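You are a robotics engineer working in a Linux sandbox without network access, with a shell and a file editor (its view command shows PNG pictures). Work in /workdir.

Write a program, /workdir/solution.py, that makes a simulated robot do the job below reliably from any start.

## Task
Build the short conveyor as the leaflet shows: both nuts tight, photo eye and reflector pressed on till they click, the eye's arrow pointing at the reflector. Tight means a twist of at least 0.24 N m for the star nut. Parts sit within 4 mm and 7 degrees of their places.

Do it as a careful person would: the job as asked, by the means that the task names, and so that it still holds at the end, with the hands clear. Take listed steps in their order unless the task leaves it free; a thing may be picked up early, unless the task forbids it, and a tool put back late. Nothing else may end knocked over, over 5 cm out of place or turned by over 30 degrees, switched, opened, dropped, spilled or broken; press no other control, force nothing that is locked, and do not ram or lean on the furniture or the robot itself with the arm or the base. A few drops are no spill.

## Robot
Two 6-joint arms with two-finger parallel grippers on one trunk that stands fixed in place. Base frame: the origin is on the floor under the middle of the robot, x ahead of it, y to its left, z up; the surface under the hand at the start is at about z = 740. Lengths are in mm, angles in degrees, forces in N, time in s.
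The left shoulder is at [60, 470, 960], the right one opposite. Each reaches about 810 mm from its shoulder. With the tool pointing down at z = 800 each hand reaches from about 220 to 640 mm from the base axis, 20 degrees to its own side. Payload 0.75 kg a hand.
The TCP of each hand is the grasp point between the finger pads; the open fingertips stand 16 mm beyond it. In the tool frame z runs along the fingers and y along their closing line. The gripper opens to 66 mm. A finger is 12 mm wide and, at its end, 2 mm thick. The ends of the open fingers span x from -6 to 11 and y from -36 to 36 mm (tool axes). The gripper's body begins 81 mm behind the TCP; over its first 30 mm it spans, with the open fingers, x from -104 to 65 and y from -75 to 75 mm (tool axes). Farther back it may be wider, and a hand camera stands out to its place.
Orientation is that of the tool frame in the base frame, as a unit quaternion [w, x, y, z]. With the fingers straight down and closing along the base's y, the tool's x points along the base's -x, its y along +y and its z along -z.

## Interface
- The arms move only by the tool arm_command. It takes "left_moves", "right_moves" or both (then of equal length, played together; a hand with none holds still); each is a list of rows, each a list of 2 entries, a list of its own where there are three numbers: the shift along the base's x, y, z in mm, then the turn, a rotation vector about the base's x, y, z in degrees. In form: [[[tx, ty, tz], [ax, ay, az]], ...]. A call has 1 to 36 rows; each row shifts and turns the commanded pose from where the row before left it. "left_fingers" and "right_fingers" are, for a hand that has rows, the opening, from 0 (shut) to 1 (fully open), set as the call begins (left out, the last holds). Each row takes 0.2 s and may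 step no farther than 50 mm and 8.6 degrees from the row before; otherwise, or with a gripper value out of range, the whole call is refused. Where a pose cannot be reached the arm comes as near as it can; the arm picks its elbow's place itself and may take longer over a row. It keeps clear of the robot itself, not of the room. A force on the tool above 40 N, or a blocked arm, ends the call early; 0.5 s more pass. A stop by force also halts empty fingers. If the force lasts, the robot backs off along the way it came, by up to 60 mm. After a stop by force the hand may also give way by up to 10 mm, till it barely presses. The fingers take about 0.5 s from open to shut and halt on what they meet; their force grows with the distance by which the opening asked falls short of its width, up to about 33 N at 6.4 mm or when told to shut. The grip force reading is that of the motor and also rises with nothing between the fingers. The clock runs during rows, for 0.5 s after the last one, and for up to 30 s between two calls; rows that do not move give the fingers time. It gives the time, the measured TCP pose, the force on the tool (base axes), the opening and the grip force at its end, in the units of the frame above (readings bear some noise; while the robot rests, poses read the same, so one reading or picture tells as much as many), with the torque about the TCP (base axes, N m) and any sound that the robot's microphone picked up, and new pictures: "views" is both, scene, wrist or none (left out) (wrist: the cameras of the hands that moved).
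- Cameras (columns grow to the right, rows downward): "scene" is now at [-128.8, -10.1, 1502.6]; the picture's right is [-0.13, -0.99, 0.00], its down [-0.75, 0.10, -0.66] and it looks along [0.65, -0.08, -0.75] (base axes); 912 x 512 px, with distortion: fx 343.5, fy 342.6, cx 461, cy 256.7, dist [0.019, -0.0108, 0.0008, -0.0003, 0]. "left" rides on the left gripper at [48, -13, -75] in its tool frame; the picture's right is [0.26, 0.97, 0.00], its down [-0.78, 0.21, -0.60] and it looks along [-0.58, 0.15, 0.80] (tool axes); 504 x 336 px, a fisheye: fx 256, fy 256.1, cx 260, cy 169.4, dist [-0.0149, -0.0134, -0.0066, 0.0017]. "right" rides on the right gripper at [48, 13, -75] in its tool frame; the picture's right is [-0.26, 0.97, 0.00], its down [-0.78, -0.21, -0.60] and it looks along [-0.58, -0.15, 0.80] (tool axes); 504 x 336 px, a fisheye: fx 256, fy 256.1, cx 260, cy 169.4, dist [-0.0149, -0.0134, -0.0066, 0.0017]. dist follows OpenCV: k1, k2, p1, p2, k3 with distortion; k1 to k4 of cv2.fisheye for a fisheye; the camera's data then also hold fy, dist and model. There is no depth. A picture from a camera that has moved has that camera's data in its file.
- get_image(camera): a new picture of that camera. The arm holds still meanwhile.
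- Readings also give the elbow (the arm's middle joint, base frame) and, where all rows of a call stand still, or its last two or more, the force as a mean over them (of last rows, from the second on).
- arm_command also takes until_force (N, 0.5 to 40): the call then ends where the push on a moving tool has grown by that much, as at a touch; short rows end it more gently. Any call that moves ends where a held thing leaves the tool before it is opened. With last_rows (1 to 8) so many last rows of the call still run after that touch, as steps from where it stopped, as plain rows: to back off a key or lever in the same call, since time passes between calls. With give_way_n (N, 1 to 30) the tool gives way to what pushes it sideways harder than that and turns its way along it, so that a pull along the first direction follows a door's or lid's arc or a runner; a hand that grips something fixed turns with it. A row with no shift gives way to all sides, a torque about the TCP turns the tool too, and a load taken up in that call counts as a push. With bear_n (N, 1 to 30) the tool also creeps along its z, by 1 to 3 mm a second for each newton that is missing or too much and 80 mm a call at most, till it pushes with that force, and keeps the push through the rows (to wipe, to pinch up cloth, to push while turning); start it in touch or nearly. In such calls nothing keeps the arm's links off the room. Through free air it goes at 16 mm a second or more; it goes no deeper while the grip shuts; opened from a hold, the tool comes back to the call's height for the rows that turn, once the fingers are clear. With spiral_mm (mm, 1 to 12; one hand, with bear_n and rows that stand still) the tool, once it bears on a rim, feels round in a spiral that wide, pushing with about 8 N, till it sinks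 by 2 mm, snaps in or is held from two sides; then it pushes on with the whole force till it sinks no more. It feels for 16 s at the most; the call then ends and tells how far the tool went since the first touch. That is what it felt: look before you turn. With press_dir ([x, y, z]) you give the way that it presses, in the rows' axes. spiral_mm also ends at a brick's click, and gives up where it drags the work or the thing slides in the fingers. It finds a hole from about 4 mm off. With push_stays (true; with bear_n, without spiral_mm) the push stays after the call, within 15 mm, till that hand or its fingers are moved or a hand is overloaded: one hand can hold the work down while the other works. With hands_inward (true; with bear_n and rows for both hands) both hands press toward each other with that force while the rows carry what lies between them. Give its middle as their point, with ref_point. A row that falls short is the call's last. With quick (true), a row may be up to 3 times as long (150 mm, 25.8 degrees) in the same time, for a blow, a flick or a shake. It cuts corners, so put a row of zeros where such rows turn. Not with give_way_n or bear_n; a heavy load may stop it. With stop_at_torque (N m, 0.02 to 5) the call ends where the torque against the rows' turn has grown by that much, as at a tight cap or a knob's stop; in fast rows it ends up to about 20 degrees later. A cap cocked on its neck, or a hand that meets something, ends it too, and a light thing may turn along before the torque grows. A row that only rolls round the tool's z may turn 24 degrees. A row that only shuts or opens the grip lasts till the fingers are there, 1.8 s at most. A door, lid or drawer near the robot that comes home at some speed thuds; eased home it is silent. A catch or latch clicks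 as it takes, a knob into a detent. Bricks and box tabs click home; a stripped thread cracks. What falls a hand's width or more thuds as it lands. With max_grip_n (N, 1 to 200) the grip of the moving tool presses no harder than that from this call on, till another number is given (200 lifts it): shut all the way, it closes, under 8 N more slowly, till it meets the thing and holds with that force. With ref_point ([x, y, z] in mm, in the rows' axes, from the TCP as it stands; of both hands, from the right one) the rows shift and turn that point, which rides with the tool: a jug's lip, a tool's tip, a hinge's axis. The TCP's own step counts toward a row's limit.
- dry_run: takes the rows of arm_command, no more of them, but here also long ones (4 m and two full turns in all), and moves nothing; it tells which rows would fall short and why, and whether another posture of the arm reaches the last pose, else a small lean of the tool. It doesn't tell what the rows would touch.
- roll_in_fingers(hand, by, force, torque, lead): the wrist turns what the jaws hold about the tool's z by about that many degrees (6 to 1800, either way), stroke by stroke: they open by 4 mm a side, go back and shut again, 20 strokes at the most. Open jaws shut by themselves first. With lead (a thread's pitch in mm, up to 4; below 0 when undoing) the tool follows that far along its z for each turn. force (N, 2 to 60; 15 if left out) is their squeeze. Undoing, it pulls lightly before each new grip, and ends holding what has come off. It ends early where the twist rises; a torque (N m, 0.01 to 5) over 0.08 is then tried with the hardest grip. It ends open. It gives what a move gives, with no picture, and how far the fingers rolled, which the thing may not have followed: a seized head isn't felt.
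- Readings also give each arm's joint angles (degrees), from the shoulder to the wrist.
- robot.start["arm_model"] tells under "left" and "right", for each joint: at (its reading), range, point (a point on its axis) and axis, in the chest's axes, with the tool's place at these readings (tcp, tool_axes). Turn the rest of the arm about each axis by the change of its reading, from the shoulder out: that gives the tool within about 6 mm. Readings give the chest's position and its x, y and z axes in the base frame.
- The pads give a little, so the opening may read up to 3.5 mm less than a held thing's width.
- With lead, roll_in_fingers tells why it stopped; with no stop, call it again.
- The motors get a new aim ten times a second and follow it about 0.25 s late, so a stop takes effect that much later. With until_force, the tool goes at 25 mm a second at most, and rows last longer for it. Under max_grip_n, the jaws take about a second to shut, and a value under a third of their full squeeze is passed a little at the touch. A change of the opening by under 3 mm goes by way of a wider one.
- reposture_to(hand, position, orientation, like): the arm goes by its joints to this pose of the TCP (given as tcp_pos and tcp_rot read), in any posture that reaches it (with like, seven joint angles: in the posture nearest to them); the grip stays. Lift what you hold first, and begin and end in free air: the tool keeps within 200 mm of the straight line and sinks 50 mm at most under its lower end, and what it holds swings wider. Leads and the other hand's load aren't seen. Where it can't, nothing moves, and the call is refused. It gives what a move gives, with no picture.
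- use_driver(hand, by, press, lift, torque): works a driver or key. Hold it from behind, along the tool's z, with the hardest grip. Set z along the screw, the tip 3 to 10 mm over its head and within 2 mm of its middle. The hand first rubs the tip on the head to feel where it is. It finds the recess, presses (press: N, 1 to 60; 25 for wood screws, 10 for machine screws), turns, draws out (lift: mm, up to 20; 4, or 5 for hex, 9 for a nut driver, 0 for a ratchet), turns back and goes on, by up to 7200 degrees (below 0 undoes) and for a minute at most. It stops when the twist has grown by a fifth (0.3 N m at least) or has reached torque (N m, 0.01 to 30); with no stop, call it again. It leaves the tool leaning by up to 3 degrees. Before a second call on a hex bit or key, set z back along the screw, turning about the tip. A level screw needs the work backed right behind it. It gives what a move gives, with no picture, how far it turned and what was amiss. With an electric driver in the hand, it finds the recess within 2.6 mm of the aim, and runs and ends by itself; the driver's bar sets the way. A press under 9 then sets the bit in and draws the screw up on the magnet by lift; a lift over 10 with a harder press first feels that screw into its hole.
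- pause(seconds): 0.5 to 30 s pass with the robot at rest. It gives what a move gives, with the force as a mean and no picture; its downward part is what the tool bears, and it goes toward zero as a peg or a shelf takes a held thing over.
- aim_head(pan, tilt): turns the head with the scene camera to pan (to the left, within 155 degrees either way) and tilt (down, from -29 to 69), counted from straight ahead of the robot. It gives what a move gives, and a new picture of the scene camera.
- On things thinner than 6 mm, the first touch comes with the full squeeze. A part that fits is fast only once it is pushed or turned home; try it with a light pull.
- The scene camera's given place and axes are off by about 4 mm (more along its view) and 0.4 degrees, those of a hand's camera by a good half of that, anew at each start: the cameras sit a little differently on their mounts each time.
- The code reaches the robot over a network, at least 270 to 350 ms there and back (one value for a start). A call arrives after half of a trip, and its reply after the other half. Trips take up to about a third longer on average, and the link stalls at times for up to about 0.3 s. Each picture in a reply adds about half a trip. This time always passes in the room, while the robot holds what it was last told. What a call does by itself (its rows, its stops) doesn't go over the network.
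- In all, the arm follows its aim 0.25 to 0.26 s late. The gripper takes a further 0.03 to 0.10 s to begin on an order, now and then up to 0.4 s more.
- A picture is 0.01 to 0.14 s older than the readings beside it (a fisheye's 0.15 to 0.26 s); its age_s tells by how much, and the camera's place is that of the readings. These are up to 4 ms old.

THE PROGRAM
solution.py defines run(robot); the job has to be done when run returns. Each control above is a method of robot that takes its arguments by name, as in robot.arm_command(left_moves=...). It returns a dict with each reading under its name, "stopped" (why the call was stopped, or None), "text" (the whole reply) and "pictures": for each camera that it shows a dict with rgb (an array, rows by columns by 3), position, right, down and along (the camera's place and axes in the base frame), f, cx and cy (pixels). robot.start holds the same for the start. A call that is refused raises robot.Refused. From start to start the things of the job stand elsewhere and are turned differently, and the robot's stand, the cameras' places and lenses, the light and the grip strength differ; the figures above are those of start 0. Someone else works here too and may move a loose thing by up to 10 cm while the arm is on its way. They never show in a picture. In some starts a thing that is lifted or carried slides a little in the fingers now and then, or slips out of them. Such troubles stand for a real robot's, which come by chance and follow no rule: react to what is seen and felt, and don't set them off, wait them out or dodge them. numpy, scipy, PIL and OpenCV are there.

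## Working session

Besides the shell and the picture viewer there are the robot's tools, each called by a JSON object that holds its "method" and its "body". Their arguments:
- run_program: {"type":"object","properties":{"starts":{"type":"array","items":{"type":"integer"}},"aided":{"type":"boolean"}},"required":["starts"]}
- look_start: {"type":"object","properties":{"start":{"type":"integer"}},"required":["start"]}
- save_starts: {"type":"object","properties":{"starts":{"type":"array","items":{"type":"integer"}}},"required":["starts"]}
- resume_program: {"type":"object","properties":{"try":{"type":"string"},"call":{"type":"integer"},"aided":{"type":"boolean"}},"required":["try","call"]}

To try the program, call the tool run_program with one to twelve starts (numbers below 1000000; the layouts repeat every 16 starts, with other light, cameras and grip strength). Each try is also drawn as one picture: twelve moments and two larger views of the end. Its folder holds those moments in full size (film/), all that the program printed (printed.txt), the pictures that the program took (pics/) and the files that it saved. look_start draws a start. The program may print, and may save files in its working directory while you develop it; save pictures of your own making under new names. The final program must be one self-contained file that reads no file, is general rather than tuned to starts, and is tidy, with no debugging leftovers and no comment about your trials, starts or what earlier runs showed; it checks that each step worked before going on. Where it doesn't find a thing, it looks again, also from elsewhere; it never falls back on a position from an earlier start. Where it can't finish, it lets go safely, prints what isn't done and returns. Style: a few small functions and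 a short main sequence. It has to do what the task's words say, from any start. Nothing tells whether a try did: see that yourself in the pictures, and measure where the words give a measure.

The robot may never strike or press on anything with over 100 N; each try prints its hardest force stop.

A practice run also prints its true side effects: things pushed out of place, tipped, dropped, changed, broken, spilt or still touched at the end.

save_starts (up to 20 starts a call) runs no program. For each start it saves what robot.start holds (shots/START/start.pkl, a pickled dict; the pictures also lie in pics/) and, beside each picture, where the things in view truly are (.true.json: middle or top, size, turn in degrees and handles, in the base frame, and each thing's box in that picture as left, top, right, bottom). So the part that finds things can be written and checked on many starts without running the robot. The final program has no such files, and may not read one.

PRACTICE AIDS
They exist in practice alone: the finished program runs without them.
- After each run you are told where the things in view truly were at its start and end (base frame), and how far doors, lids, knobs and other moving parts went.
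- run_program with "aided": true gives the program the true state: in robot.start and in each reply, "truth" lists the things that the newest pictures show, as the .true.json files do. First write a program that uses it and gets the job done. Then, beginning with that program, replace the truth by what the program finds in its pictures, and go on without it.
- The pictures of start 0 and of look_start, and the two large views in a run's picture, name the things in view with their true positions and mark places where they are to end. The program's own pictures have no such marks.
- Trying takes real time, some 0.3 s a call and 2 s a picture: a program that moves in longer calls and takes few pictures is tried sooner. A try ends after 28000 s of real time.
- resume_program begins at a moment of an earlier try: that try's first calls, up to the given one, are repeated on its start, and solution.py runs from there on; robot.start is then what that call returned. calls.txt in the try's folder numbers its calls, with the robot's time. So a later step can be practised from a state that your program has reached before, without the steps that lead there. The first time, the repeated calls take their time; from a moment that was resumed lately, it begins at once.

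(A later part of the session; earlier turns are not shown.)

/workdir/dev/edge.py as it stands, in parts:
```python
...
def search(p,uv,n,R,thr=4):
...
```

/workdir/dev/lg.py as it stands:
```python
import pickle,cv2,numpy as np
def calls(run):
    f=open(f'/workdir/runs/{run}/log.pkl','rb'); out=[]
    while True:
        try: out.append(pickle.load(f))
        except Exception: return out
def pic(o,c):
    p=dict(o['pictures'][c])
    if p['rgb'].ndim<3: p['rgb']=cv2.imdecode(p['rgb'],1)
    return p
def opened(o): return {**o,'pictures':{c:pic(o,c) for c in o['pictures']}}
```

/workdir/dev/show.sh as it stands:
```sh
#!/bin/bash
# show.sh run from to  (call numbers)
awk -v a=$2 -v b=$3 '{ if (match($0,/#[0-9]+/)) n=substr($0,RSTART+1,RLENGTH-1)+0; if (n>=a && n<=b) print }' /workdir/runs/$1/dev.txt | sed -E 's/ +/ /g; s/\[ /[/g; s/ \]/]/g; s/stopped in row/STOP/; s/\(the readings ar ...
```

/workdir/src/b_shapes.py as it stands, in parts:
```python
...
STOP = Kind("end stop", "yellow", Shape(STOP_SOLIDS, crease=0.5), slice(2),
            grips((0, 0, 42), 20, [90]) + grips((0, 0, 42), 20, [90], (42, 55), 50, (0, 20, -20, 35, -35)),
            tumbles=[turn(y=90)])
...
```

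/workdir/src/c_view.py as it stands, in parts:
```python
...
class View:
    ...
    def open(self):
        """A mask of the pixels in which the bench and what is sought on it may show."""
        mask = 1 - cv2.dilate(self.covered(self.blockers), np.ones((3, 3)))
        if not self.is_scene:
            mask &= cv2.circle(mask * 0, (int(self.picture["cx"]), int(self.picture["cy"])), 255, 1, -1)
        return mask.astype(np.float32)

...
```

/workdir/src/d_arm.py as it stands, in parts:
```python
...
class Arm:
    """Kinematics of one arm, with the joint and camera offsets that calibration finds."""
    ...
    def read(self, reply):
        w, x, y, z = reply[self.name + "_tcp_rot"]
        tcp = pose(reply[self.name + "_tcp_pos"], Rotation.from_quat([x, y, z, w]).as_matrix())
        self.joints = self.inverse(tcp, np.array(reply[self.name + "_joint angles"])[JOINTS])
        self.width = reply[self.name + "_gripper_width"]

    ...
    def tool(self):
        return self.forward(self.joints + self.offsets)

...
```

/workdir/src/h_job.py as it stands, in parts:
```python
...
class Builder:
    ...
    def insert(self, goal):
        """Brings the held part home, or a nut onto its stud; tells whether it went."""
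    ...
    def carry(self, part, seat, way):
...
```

```bash
cd /workdir && cat > dev/nut.sh <<'E'
#!/bin/bash
awk '/>carry.*star nut/{f=1} />carry.*(guide|plain|brake|end|refl|photo)|>drag/{f=0} f' runs/$1/dev.txt | grep -E "<pick|!step|>screw|>check|T star|^ *p #" | awk '/T star/{t=$0;next} {if(t&&/pick|step/)print t; t=""; print}' | sed -E 's/ +/ /g; s/\[ /[/g; s/ \]/]/g; s/stopped in row/STOP/; s/\(the readings are.*//; s/; the commanded pose is.*//; s/star nut est-true//' | cut -c1-100 | head -${2:-12}
E
chmod +x dev/nut.sh; for s in 101 104 106 108 109; do echo $s; dev/nut.sh 016_start$s 15; done
```

```text
101
 T  [-2.8 -1.2 -0.9] yaw 26.9 true -91 tilt 0 [317. -200. 750.]
 <pick plan(12.7 right g5 [314.2 -201.2 763.1 176.9 0.] [320. -30. 30.])
 T  [0.6 -1.7 -1.] yaw -29.0 true -28 tilt 0 [320. -29. 750.]
 <pick plan(6.0 left g6 [319.8 -29.4 762.9 121. 10.] [370. 240. 0.])
 T  [-2.8 -2.1 -0.4] yaw -10.9 true 171 tilt 0 [368. -199. 750.]
 !step the star nut isn't where it was
 T  [-2.4 -2.5 -1.2] yaw -8.4 true 172 tilt 0 [399. -127. 750.]
 <pick plan(3.7 right g5 [396.6 -129.5 762.8 -158.4 0.] None)
 p #519 6 {'spiral_mm': 3} z99.5 d [0.3 0.3 -4.1] F [0.98, 1.11, 9.96] went [0.6, 0.1, -2.5] 
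 >screw #519 t1253 838.3
 !step STOP 5 (right hand): the held thing left the tool
 T  [0.6 -4.1 -0.1] yaw 0.0 true 1 tilt 0 [371. 241. 750.]
 <pick plan(28.9 left g9 [376.9 239.9 761.5 30. 42.] [345. -120. 0.])
 !step the star nut is not in the hand
 T  [-2. -2.2 -1.2] yaw -0.3 true 60 tilt 0 [346. -115. 750.]
104
 T  [-1. 0. -0.5] yaw 6.6 true 127 tilt 0 [560. -210. 750.]
 <pick plan(17.5 right g5 [559. -210. 763.5 -23.4 0.] [320. -30. 30.])
 T  [-0.6 1.5 -0.9] yaw -29.8 true 30 tilt 0 [322. -29. 750.]
 <pick plan(6.2 left g6 [320.6 -26.1 763. 120.2 10.] [320. 210. 30.])
 T  [-2.2 0.3 -0.9] yaw 34.1 true -86 tilt 0 [452. -298. 750.]
 <pick plan(1.8 right g5 [449.8 -297.7 763.1 -175.9 0.] None)
 p #491 6 {'spiral_mm': 3} z101.9 d [-0.6 -0.1 -1.4] F [1.9, 1.82, 9.82] went [-0.4, -0.2, -1.2] 
 >screw #491 t1222 838.7
 !step STOP 21 (right hand): the held thing left the tool
 T  [-0.9 1.4 -0.] yaw 46.5 true 165 tilt 0 [378. 13. 750.]
 !step the star nut isn't where it was
 T  [-0.1 1.5 -1.2] yaw -149.9 true 30 tilt 0 [320. 210. 750.]
 <pick plan(19.0 left g5 [319.9 211.5 762.8 120.1 0.] [295. 180. 0.])
 T  [0.4 2. -1.] yaw 0.0 true 60 tilt 0 [297. 177. 750.]
 <pick plan(21.9 left g5 [297.4 179. 763. 90. 0.] [345. 180. 30.])
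106
 T  [5.8 -1.1 -0.9] yaw 23.0 true 83 tilt 0 [516. -143. 750.]
 <pick plan(14.4 right g7 [519.9 -146.5 762.6 -127. 20.] [345. 30. 30.])
 T  [8.3 -0.9 -0.8] yaw -30.2 true 90 tilt 0 [339. 30. 750.]
 <pick plan(5.3 left g5 [347.3 29.1 763.2 119.8 0.] [320. 270. 0.])
 T  [3.8 -0.3 -1.2] yaw 35.2 true -85 tilt 0 [464. -325. 750.]
 <pick plan(2.0 right g5 [467.8 -325.3 762.8 -174.8 0.] None)
 p #480 6 {'spiral_mm': 3} z99.8 d [0.6 0.3 -3.4] F [0.66, 2.01, 10.25] went [0.3, 0.2, -2.7] STOP 4
 >screw #480 t1136 838.6
 >check #528 t1352 right star nut[390.4 -49. 817.5 -50. 2.5] seat7
 T  [6.4 -0.6 -0.5] yaw -119.8 true 120 tilt 0 [313. 270. 750.]
 !step the star nut isn't where it was
 T  [7. -1. -1.1] yaw 2.4 true 122 tilt 0 [304. 180. 750.]
 <pick plan(1.2 left g5 [311. 179. 762.9 92.4 0.] None)
 p #563 6 {'spiral_mm': 3} z100.7 d [-1.1 -1.6 -3.3] F [-0.55, 0.09, 10.49] went [-1.0, -1.4, -3.1] 
 >screw #563 t1444 837.1
108
 T  [3. -0.5 -1.] yaw 20.3 true 21 tilt 0 [471. -404. 750.]
 <pick plan(12.8 right g5 [474. -404.5 763. 170.3 0.] [320. -30. 30.])
 T  [5.1 -1.4 -0.4] yaw -29.8 true 91 tilt 0 [314. -32. 750.]
 <pick plan(6.4 left g6 [318.3 -32.1 763.4 120.2 10.] [320. 210. 30.])
 T  [3.3 -0.6 -0.9] yaw -5.6 true -64 tilt 0 [406. -312. 750.]
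 <pick plan(1.6 right g5 [409.3 -312.6 763.1 -155.6 0.] None)
 p #474 6 {'spiral_mm': 3} z100.9 d [1.8 0.7 -4.7] F [1.55, -0.22, 10.2] went [1.3, 0.7, -2.5] 
 >screw #474 t1171 839.3
 >check #526 t1399 right star nut[387.6 -49.7 817.4 -51.3 3.7] seat7
 T  [4.5 -1. -0.9] yaw -150.1 true 90 tilt 0 [317. 211. 750.]
 <pick plan(1.2 left g5 [321.5 210. 763.1 179.9 0.] None)
 p #552 6 {'spiral_mm': 3} z100.5 d [-0.2 0.4 -2.9] F [1.33, -1.34, 10.43] went [-0.2, 0.3, -2.9] 
 >screw #552 t1469 838.2
 !step STOP 25 (left hand): the held thing left the tool
 T  [7.2 -0.9 -6.] yaw 20.6 true -96 tilt 90 [370. 35. 756.]
109
 T  [-1.5 -2.2 -1.5] yaw 10.8 true 131 tilt 0 [616. -286. 750.]
 <pick plan(7.9 right g7 [612.2 -290.3 762. -139.2 20.] [495. -480. 0.])
 T  [-1. -2. -0.9] yaw -5.2 true -126 tilt 0 [625. -158. 750.]
 <pick plan(16.9 right g8 [619.9 -161.9 761.9 -155.2 30.] [320. 90. 30.])
 T  [1.7 -0.4 -0.8] yaw -30.6 true -90 tilt 0 [320. 90. 750.]
 <pick plan(5.2 left g5 [321.7 89.6 763.2 119.4 0.] [320. 330. 0.])
 T  [-1.6 -0.9 -1.2] yaw -120.2 true 60 tilt 0 [497. -478. 750.]
 <pick plan(2.2 right g5 [495.4 -478.9 762.8 149.8 0.] None)
 T  [0.4 -1.6 -1.1] yaw -51.0 true 130 tilt 1 [387. -44. 852.]
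 !step the star nut is not in the hand
 T  [-0.9 -1.7 -1.2] yaw 6.4 true 126 tilt 0 [444. -240. 750.]
 <pick plan(2.3 right g5 [443.1 -241.7 762.8 -143.6 0.] None)
 p #646 6 {'spiral_mm': 3} z99.7 d [0.5 0.2 -3.2] F [0.67, -1.34, 10.44] went [0.1, 0.8, -2.2] STOP 
 >screw #646 t1614 837.8
 >check #695 t1833 right star nut[387.4 -45.4 817.9 -53.7 2.] seat7
```

```bash
cd /workdir && f(){ dev/show.sh 016_start$1 $2 $3 125 | grep -E "^ ?(o|p|\.|!screw)" | sed -E 's/ tilt / t/; s/\.0,/,/; s/\.0\)/)/'; }; f 104 488 500 | head -8; echo; f 108 549 565 | head -8; echo; f 101 550 580 | grep -E "^ ?[o!]" | tail -5; echo; grep -m1 ">screw" runs/016_start1{00,11,10}/dev.txt
```

```text
 . #488 z109 err [0.6 0.2 -0.1 -0.1 -0. 0.1] F [1. 3. 4.] w 30.9 Mz -0.07 
 . #489 z105 err [0.3 0.1 -1.4 0. 0.1 -0.2] F [4. 3. 8.] w 30.8 Mz 0.02 
 p #491 6 {'spiral_mm': 3} z101.9 d [-0.6 -0.1 -1.4] F [1.9, 1.82, 9.82] went [-0.4, -0.2, -1.2] 
 o #493 by 138 z118 d [3.7 1.3 14.8] t[4.2 0.2] F [-2. -5. 0.] w 30.8 Mz -0.02 [(848, 173)] 
 . #495 z99 err [-0.4 2.4 -3.3 -0.4 0. -0.2] F [-11. -16. 0.] w 49.8 Mz 0.04 
 . #496 z99 err [1.2 0.7 0.1 0.3 0.3 0.2] F [13. 18. -4.] w 49.8 Mz 0.02 
 . #497 z99 err [1.4 -0.2 0.3 0. 0. 0.2] F [15. 18. -4.] w 49.8 Mz -0.02 
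 . #498 z99 err [0.4 -0.4 0.1 0.3 -0.1 -0.3] F [14. 18. -3.] w 49.8 Mz -0.03 

 . #549 z108 err [0.1 0.2 -1. -0.1 -0. 0.1] F [2. -3. 5.] w 30.4 Mz -0.02 
 . #550 z104 err [1.2 -0.3 -0.8 -0.2 -0.1 0.1] F [1. -3. 7.] w 30.4 Mz 0.02 
 p #552 6 {'spiral_mm': 3} z100.5 d [-0.2 0.4 -2.9] F [1.33, -1.34, 10.43] went [-0.2, 0.3, -2.9] 
 o #555 by -183 z114 d [3.4 -1.9 13.8] t[-3.7 1.6] F [-12. 13. -1.] w 30.4 Mz 0.02 [(845, -114)] 
 . #557 z98 err [1.2 -1.6 -2.8 0.3 0.4 0.1] F [12. -14. -3.] w 49.7 Mz -0.02 
 . #558 z98 err [0.2 -0.4 -1.2 -0.3 -0.1 0.1] F [13. -14. -4.] w 49.7 Mz -0.02 
 o #560 by 300 z97 d [-1.5 0. -0.6] t[0.4 -0.5] F [9. -10. -0.] w 49.7 Mz 0.0 [] 
 !screw STOP 25 (left hand): the held thing left the tool

 o #563 by 299 z97 d [1.1 0.3 0.1] t[0.2 0.1] F [0. -2. 1.] w 7.3 Mz 0.03 [] 
 o #565 by -300 z96 d [-1.2 0.3 -0.8] t[0.1 0.2] F [2. 6. -2.] w 49.6 Mz 0.0 [] 
 o #571 by 300 z101 d [-0.1 -1. 0.8] t[0.2 -0.3] F [3. 5. 1.] w 0.0 Mz 0.0 [] 
 o #575 by -300 z104 d [0.1 0.7 2.5] t[-0. 0.1] F [-4. -6. -1.] w 50.0 Mz -0.01 [] 
 o #580 by 300 z99 d [-0.7 1.4 -0.3] t[0.2 0.4] F [8. 10. 1.] w 0.0 Mz 0.01 [] 

runs/016_start100/dev.txt:   >screw #511 t1264 840.5
runs/016_start111/dev.txt:   >screw #519 t1327 838.8
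runs/016_start110/dev.txt:   >screw #526 t1310 836.5
```

```bash
cd /workdir && f(){ dev/show.sh 016_start$1 $2 $3 125 | grep -E "^ ?(o|p|!screw)" | grep -v "by -[23]0[0-9] .*w [45]" | grep -v "by -29. .*w [45]"| sed -E 's/ tilt / t/; s/\.0,/,/; s/\.0\)/)/'; }; f 101 518 563 | head -12; echo; f 100 510 600 | head -12; echo; f 111 518 600 | head -11; echo;  f 110 525 590 | head -12
```

```text
 p #519 6 {'spiral_mm': 3} z99.5 d [0.3 0.3 -4.1] F [0.98, 1.11, 9.96] went [0.6, 0.1, -2.5] 
 o #521 by 135 z118 d [2.6 4.4 17.9] t[2.7 1.1] F [-12. -17. -1.] w 30.5 Mz 0.07 [(849, 52)] 
 o #531 by 300 z100 d [0.3 -1. -0.5] t[0.5 0.1] F [-4. -6. -2.] w 0.0 Mz 0.04 [] 
 o #536 by 300 z104 d [-0.8 1.3 3.8] t[0.7 0.4] F [-8. -11. -1.] w 0.1 Mz 0.08 [] 
 o #544 by 300 z100 d [-0.5 -0.5 0.2] t[-0.2 0.1] F [-6. -10. -2.] w 0.1 Mz 0.02 [] 
 o #549 by 300 z103 d [-0.8 1.5 2.8] t[0. 0.1] F [-5. -7. -0.] w 0.1 Mz 0.04 [] 
 o #558 by 300 z98 d [0.1 -0.3 0.7] t[0.2 -0.4] F [-7. -12. 1.] w 7.3 Mz 0.04 [] 
 o #563 by 299 z97 d [1.1 0.3 0.1] t[0.2 0.1] F [0. -2. 1.] w 7.3 Mz 0.03 [] 

 p #511 6 {'spiral_mm': 3} z101.2 d [1.9 1.1 -5.8] F [-0.43, 0.4, 10.83] went [2, 1.0, -4.7] 
 o #513 by 131 z118 d [2.7 2.9 13.9] t[1.9 1.5] F [-14. -20. -2.] w 30.8 Mz 0.03 [(851, -129)] 
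 o #524 by 300 z106 d [-1. 0.8 1.] t[0.4 0.3] F [9. 12. 2.] w 0.3 Mz 0.08 [] 
 o #537 by 298 z108 d [0.2 2.2 5.1] t[0.2 0.3] F [1. 1. 2.] w 0.1 Mz 0.05 [] 
 o #548 by 300 z100 d [0.7 -0.6 -0.4] t[0.3 0.2] F [2. 2. -0.] w 0.2 Mz 0.07 [] 
 o #553 by 286 z95 d [-9. -12.7 -3.5] t[-1. -2.3] F [8. 9. 4.] w 0.1 Mz 0.0 [] STOP 35 (right hand): the force on the t
 o #554 by 2 z95 d [-0.3 0.1 -0.] t[-1.1 -2.3] F [-7. -8. -2.] w 0.1 Mz 0.05 [] 
 o #555 by 3 z95 d [-0.2 0.2 0.1] t[-1.2 -2.3] F [-6. -8. -1.] w 0.1 Mz 0.05 [] 
 o #556 by 3 z95 d [-0.3 0.1 0.] t[-1.2 -2.4] F [0. 3. 1.] w 0.1 Mz 0.08 [] 
 o #557 by 3 z95 d [-0.2 0.1 0.1] t[-1.2 -2.4] F [-12. -14. -2.] w 0.1 Mz -0.02 [] 
 o #566 by 302 z101 d [-0.7 0.2 -2.] t[0.4 0.1] F [8. 12. 1.] w 0.4 Mz 0.07 [] 
 o #571 by 300 z104 d [0.7 -1. 0.5] t[0.2 0.2] F [-6. -8. -1.] w 0.0 Mz 0.06 [] 

 p #519 6 {'spiral_mm': 3} z100.2 d [0.8 0.1 -1.7] F [-0.16, 0.67, 10.56] went [0.4, 0.2, -1.7] STOP 4 (right hand): it sank 
 o #521 by 136 z99 d [-2.2 -2.8 -1.4] t[-6.3 -2.6] F [-14. -17. -2.] w 31.0 Mz 0.13 [(831, -73)] 
 o #528 by 297 z96 d [-0.5 0.4 -1.2] t[-0. 0.2] F [-4. -5. 1.] w 30.3 Mz 0.03 [(830, -6)] 
 o #533 by 299 z97 d [-2.7 1.6 -1.2] t[0.7 0.2] F [-11. -14. -3.] w 29.7 Mz 0.09 [(829, 59)] 
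 o #543 by 296 z114 d [0.5 3. 5.6] t[0.3 2.6] F [2. 4. -0.] w 0.2 Mz 0.0 [(828, 30)] 
 o #550 by 299 z99 d [-0.9 -0.4 -1.2] t[-0.3 0.1] F [-6. -7. -3.] w 0.0 Mz 0.0 [] 
 o #557 by 300 z100 d [0.8 0.3 1.6] t[0.1 0.1] F [6. 9. 1.] w 0.0 Mz 0.0 [] 
 o #562 by 300 z100 d [0.7 0.6 0.8] t[0.1 0.6] F [2. 2. -1.] w 0.1 Mz 0.02 [] 
 o #567 by 301 z99 d [0.2 -0.7 0.3] t[-0.1 0.6] F [-8. -12. -3.] w 0.5 Mz -0.03 [] 
 o #572 by 300 z100 d [0.4 0.5 0.6] t[0.5 0.8] F [-4. -5. -2.] w 0.1 Mz -0.03 [] 
 o #577 by 299 z98 d [0.6 -1.1 -0.2] t[0.2 1.2] F [-4. -8. -2.] w 0.0 Mz -0.01 [] 

 p #526 6 {'spiral_mm': 3} z101.0 d [0.3 0.2 -0.2] F [-4.33, -6.39, 10.54] went [0.1, 0.1, -0.1] STOP 4 (right hand): the for
 o #528 by 133 z101 d [-0.4 -0.4 -0.3] t[0.9 0.1] F [6. 7. 3.] w 30.6 Mz 0.06 [(830, 167)] 
 o #538 by 300 z97 d [-0.1 0.2 -1.] t[-0.2 -0.] F [7. 8. 1.] w 30.6 Mz 0.08 [(829, -131)] 
 o #545 by 299 z99 d [-0.2 0.5 -0.5] t[-0. -0.3] F [-6. -9. 1.] w 30.7 Mz 0.09 [(828, -68)] 
 !screw STOP 23 (right hand): the arm was blocked (hand on something outside)
```

```bash
cd /workdir && dev/show.sh 016_start111 533 543 100| grep -E "^ ?(o|\.)"; python3 - <<'E'
import sys; sys.path.insert(0,'/workdir/dev')
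from sol import *
C=calls('016_start110'); arm=Arm('right',opened(C[0][4]))
for n,tag,name,kw,o in C[528:552]:
    arm.read(o); R=np.array(kw['right_moves']).reshape(-1,6)
    print(n,len(R),'sum',R[:,:3].sum(0).round(1),'z %.1f'%(arm.tool[2,3]-740),arm.tool[:2,3].round(1),'q',arm.joints[[1,2,4]].round(2),'w',arm.width,'Fz',o['right_wrist_force'][2])
E
```

```text
 o #533 by 299 z97 d [-2.7 1.6 -1.2] tilt [0.7 0.2] F [-11. -14. -3.] w 29.7 Mz 0.09 [(829.0, 59.0)]
 o #535 by -298 z96 d [26.9 -26.6 -1.2] tilt [1.6 -1.9] F [-1. -26. -1.] w 46.2 Mz -0.35 [(829.0, 55
 . #536 z99 err [-7.7 4.5 -4.4 -0. 0.6 1.9] F [-4. -26. 0.] w 47.5 Mz -0.03 
 . #537 z99 err [-8.1 4.4 -3.8 -0.2 0.7 1.] F [1. -11. -11.] w 48.0 Mz 0.01 
 . #538 z99 err [-7.7 4.4 -3.4 -0.2 0.6 0.8] F [13. 11. -8.] w 48.7 Mz 0.03 
 . #539 z99 err [-6.9 9.2 8.4 1.6 -0.2 0.4] F [13. 19. -3.] w 50.0 Mz 0.01 
 o #543 by 296 z114 d [0.5 3. 5.6] tilt [0.3 2.6] F [2. 4. -0.] w 0.2 Mz 0.0 [(828.0, 30.0)] 
528 32 sum [0. 0. 0.] z 99.4 [409.5 -31.9] q [49.66 53.8  76.09] w 30.6 Fz 3.4
529 2 sum [0. 0. 0.] z 99.1 [409.8 -31.5] q [49.71 53.77 75.96] w 49.7 Fz 1.8
530 1 sum [ 0.5 -1.7 -8.3] z 98.9 [409.9 -32.6] q [49.69 53.82 76.12] w 49.7 Fz -1.1
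531 1 sum [-2.5  2.7 -3.8] z 94.0 [409.9 -32.2] q [51.16 51.95 77.63] w 49.7 Fz -0.5
532 1 sum [ 3.   1.7 12.2] z 94.7 [410.4 -31. ] q [51.25 51.65 77.63] w 49.7 Fz 0.7
533 36 sum [0. 0. 0.] z 97.1 [411.3 -29.2] q [51.3  51.08 77.79] w 49.7 Fz 1.1
534 1 sum [ 0.1 -0.8 10.2] z 95.8 [409.5 -31.2] q [50.79 52.32 77.22] w 49.7 Fz -3.0
535 1 sum [ -1.8   0.2 -10.5] z 96.3 [409.4 -31.7] q [50.63 52.53 77.17] w 49.7 Fz -3.7
536 4 sum [0. 0. 0.] z 96.2 [410.  -31.9] q [50.61 52.58 77.05] w 30.8 Fz 4.9
537 36 sum [0. 0. 0.] z 95.8 [409.6 -32.1] q [50.92 52.08 77.65] w 30.6 Fz -2.8
538 36 sum [0. 0. 0.] z 95.2 [409.9 -31.7] q [50.87 52.28 77.27] w 30.6 Fz 0.8
539 2 sum [0. 0. 0.] z 95.2 [410.1 -31.6] q [50.93 52.17 77.32] w 49.9 Fz 1.0
540 36 sum [0. 0. 0.] z 98.5 [410.6 -29.8] q [50.89 51.6  77.61] w 49.9 Fz 1.4
541 1 sum [ 0.9 -0.2  9.7] z 95.7 [409.6 -31. ] q [50.86 52.2  77.28] w 49.9 Fz -6.4
542 1 sum [ -1.6   0.  -10.5] z 97.7 [409.4 -31.7] q [50.54 52.43 77.37] w 49.9 Fz -3.1
543 4 sum [0. 0. 0.] z 98.5 [410.2 -31.6] q [50.57 52.22 77.47] w 30.7 Fz 0.3
544 36 sum [0. 0. 0.] z 97.9 [409.4 -32.1] q [50.46 52.56 77.33] w 30.7 Fz -0.4
545 36 sum [0. 0. 0.] z 98.0 [410.  -31.1] q [50.91 51.65 77.93] w 30.7 Fz 0.6
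546 2 sum [0. 0. 0.] z 98.1 [410.3 -31.3] q [50.81 51.84 77.74] w 49.6 Fz -0.6
547 1 sum [ 1.  -0.5  1.8] z 93.6 [409.4 -30.6] q [50.59 53.13 76.14] w 49.5 Fz 2.0
548 1 sum [ -0.8  -2.6 -19.9] z 93.6 [409.3 -31. ] q [50.62 53.07 76.31] w 49.5 Fz 4.1
549 1 sum [-0.3  1.8 10.5] z 93.7 [409.2 -31. ] q [50.71 52.89 76.51] w 49.6 Fz -0.6
550 36 sum [0. 0. 0.] z 85.4 [413.3 -33.9] q [50.52 54.89 73.79] w 49.6 Fz 1.5
551 3 sum [0. 0. 0.] z 85.2 [413.5 -33.5] q [50.55 54.87 73.68] w 63.7 Fz 2.1
```

```bash
cd /workdir && for s in 110 111; do awk '/>carry/{f=0} />carry.*guide/{f=1} />insert/{g=1} />clear_hands/{g=0} f&&g' runs/016_start$s/dev.txt | grep -E "^ *(p|\.) #|>insert|<lower|T guide|T frame" | sed -E 's/ +/ /g; s/\[ /[/g; s/ \]/]/g; s/stopped in row.*/STOP/; s/ w [0-9.]+//; s/went.*\]//' | cut -c1-95 | awk '/^ \./{a=b; b=$0; next} /^ p|<lower/{if(b)print b; b=""} {b=""; print}' | grep -v "T frame" | head -22; done
```

```text
 >insert #460 t1161 [415.2 -37. 813.1 179.5 10.2]
 . #465 z73 err [0.1 -0.2 2.8 0.3 -0.3 0.2] F [-4. -7. 8.] Mz -0.03 
 <lower True
 p #467 8 z75.8 d [0.1 0.2 -0.1] F [-4.04, -4.92, 10.51] went None 
 T guide bar est-true [4.4 -5.1 0.6] yaw -0.2 true -180 tilt 3 [411. -33. 804.]
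 >insert #493 t1228 [415.6 126.1 811.3 179.8 0.9]
 . #494 z100 err [1.5 -0.4 4.2 -0.3 -0.2 -0.1] F [3. -5. 14.] Mz 0.02 
 p #495 8 {'spiral_mm': 4} z70.6 d [-0.9 1.5 -33.6] F [0.54, -0.93, 9.07]  STOP
 <lower True
 p #497 8 z70.6 d [0.3 -0.2 0.] F [1.57, -1.85, 9.98] went None 
 T guide bar est-true [3.9 -4.9 2.9] yaw -0.3 true 0 tilt 1 [411. 131. 800.]
 >insert #444 t1150 [374.1 -38.7 811.5 -179.8 10.3]
 . #450 z72 err [1.2 -0.4 3.9 0.1 -0.1 0.2] F [-0. -2. 16.] Mz -0.12 
 p #452 8 {'spiral_mm': 4} z74.6 d [-1.8 -0. -0.8] F [3.79, 0.48, 11.16]  
 . #453 z72 err [1.1 0. 6.2 0.4 -0.2 -0.2] F [-16. -22. 2.] Mz 0.05 
 p #455 8 z74.9 d [-0.2 -0. -2.8] F [-0.24, 3.99, 10.9] went None 
 . #456 z72 err [-0. 0. 3.5 0.5 -0.3 -0.6] F [-15. -21. -0.] Mz -0.01 
 <lower True
 p #458 8 z74.8 d [-0. 0.1 -0.2] F [-12.98, -17.46, 8.33] went None 
 T guide bar est-true [-8.5 1. -1.2] yaw -0.2 true 180 tilt 4 [382. -41. 805.]
 >insert #487 t1245 [374.4 123.5 816.9 -179.8 0.7]
 . #489 z102 err [0.2 -1. 6.9 -0.4 -0.4 -0.] F [-8. 9. 16.] Mz -0.13 
 p #490 8 {'spiral_mm': 4} z81.9 d [1. 3.8 -26.9] F [-1.58, 0.14, 10.57]  STOP
 . #491 z77 err [-0.2 -0.2 1.8 -0.4 0.1 -0.2] F [-12. 14. 9.] Mz -0.01 
 <lower True
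 p #493 8 z78.8 d [0.1 -0.3 0.1] F [-10.66, 12.16, 11.71] went None 
 T guide bar est-true [-9.1 2.5 2.9] yaw -0.3 true -1 tilt 3 [383. 123. 805.]
```

```bash
cd /workdir && python3 - <<'E'
import re,glob,collections
rows=collections.defaultdict(list)
for f in sorted(glob.glob('runs/016*/dev.txt')):
    L=open(f).read().split('\n')[:2500]
    for i,l in enumerate(L):
        if '>check' in l:
            blk=[]
            for m in L[i+1:]:
                if '>clear_hands' in m: break
                blk.append(m)
            fits=[m for m in blk if m.strip().startswith('fit')]; T=[m for m in blk if m.strip().startswith('T ')]
            if len(T)<3: continue
            name=re.search(r'(left|right) (.*?)\[',l).group(2)
            z=lambda t:float(re.findall(r'[-\d.]+',t)[-1])
            rows[name].append(f[14:17]+' F'+fits[-2].split()[2]+' '+re.sub(r' +',' ',' '.join(fits[-1].split()[2:])).replace('[ ','[')+' dz%.0f'%(z(T[1])-z(T[2])))
for k,v in rows.items():
    print(k); 
    for x in v[:(16 if k=='guide bar' else 7)]: print('  ',x)
E
```

```text
end stop
   100 F0.85 0.95 [0.9 0.4 0.6 -0.1 0.2 0.1] dz13
   101 F0.81 0.89 [0.2 -0.1 0.1 0.1 0.1 -0.1] dz10
   103 F0.79 0.97 [0.1 0. 0.3 0.1 -0.3 -0.1] dz10
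   104 F0.84 0.94 [0.7 0.2 0.4 0.1 -0. -0.1] dz10
   105 F0.79 0.96 [0.4 -0.3 -0.1 0.1 -0.1 -0.1] dz10
   106 F0.80 0.99 [0.2 -0.6 0.2 0.4 0.1 -0.3] dz10
   108 F0.76 0.94 [-0.5 0.5 0.6 0.4 -0.1 0. ] dz10
plain roller
   100 F0.89 0.92 [0.9 0.7 -1.2 0.1 0. 0.1] dz-4
   100 F0.85 0.84 [-0.5 0.3 -0.3 0.1 0. -0.1] dz-4
   100 F0.74 0.85 [0.1 0.2 0.5 0.1 0.1 -0.4] dz-4
   101 F0.87 0.74 [-1.9 0.6 -0.2 0.2 0.1 0.5] dz-3
   101 F0.74 0.82 [0.4 0.1 0.3 0.1 0. -0. ] dz-4
   101 F0.75 0.66 [0.1 -0.1 -0.1 -0.1 -0. -0. ] dz-5
   103 F0.89 0.45 [-0.2 -0. 1.1 -0.1 -0. 0.9] dz7
brake roller
   100 F0.72 0.23 [-1.5 -0.4 0.9 -0.1 0. 0.5] dz5
   101 F0.71 0.85 [-0.2 -0.5 -1.3 -0.1 -0. -0. ] dz-6
   104 F0.66 0.90 [-0.2 -0. -1. 0. -0. -0.2] dz-6
   106 F0.73 0.74 [-0.9 -0.2 -0.8 0.2 0. 0.3] dz-6
   108 F0.78 0.85 [-0.1 1.2 -1.4 0.4 0.1 -0.1] dz-6
   109 F0.76 0.73 [-0.9 0. -1. 0.3 0. 0.2] dz-6
   110 F0.71 0.74 [0.2 0.2 -0.5 0.2 -0. -0.1] dz-6
guide bar
   100 F0.78 0.94 [0.4 -0.7 0.6 -2.1 -0.1 0. ] dz21
   100 F0.74 0.84 [0.4 0.3 1.3 -0.2 0.1 -0. ] dz21
   101 F0.75 0.98 [-0.6 0.2 0.3 -1.1 -0.4 -0.2] dz21
   101 F0.79 0.98 [-0.9 -0.2 1.1 -0.1 -0.1 -0.4] dz21
   104 F0.74 0.95 [0.2 -0.7 0.5 -0.1 -0.2 0.2] dz21
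   104 F0.67 0.94 [-0.8 0.9 0.4 1.5 0.1 0.1] dz21
   106 F0.79 0.96 [0.4 -0.3 0.4 -0.5 -0.2 0.5] dz21
   106 F0.72 0.97 [0. 0.4 -0.2 0.4 -0. -0. ] dz21
   108 F0.68 0.96 [-0.3 0.5 1.5 -0.1 -0.1 0.3] dz21
   108 F0.71 0.94 [0.8 0.1 0.3 0.7 -0.1 -0.3] dz21
   109 F0.76 0.94 [-0.4 0.3 0.3 -1.3 -0.7 -0.3] dz21
   109 F0.67 1.00 [-1.1 -1. 0.3 0.6 -0.4 0.1] dz21
   110 F0.78 0.99 [1.2 -1.1 2.5 -1.7 -1.8 0.4] dz25
   110 F0.62 0.95 [-0.5 0.4 -0.2 1. -0.6 0.3] dz21
   111 F0.74 0.88 [0.7 -1.7 1.8 -2.3 -1.1 0.3] dz25
   111 F0.66 0.89 [1.6 0.5 2.2 -1.7 -1.9 -0.8] dz25
star nut
   101 F0.69 0.30 [-1.7 -0.9 0.1 0.1 -0.2 -0. ] dz44
   106 F0.67 0.26 [1.4 -0.7 0.3 0.1 0.2 -0.1] dz44
   106 F0.76 0.43 [-0.3 0.6 -0.4 -0. -0. 0. ] dz44
   108 F0.65 0.32 [0.3 1. -0.3 -0.1 0.1 0. ] dz44
   109 F0.69 0.40 [-1.4 1. -0.4 -0.1 -0.2 -0.1] dz44
   109 F0.71 0.49 [0.9 -0. -0.3 -0. 0.1 0.1] dz44
reflector
   106 F0.73 0.87 [0.3 -0.2 -0.4 0.1 -0.2 0.1] dz44
   109 F0.74 0.79 [0.4 -0.5 -0.9 -0.5 -0.4 -0.1] dz44
photo eye
   106 F0.71 0.95 [-0.6 0.6 -0.5 -0.2 0.3 -0.3] dz41
   109 F0.70 0.62 [1.8 0.2 -0.6 0.2 -0.3 -0.8] dz41
```

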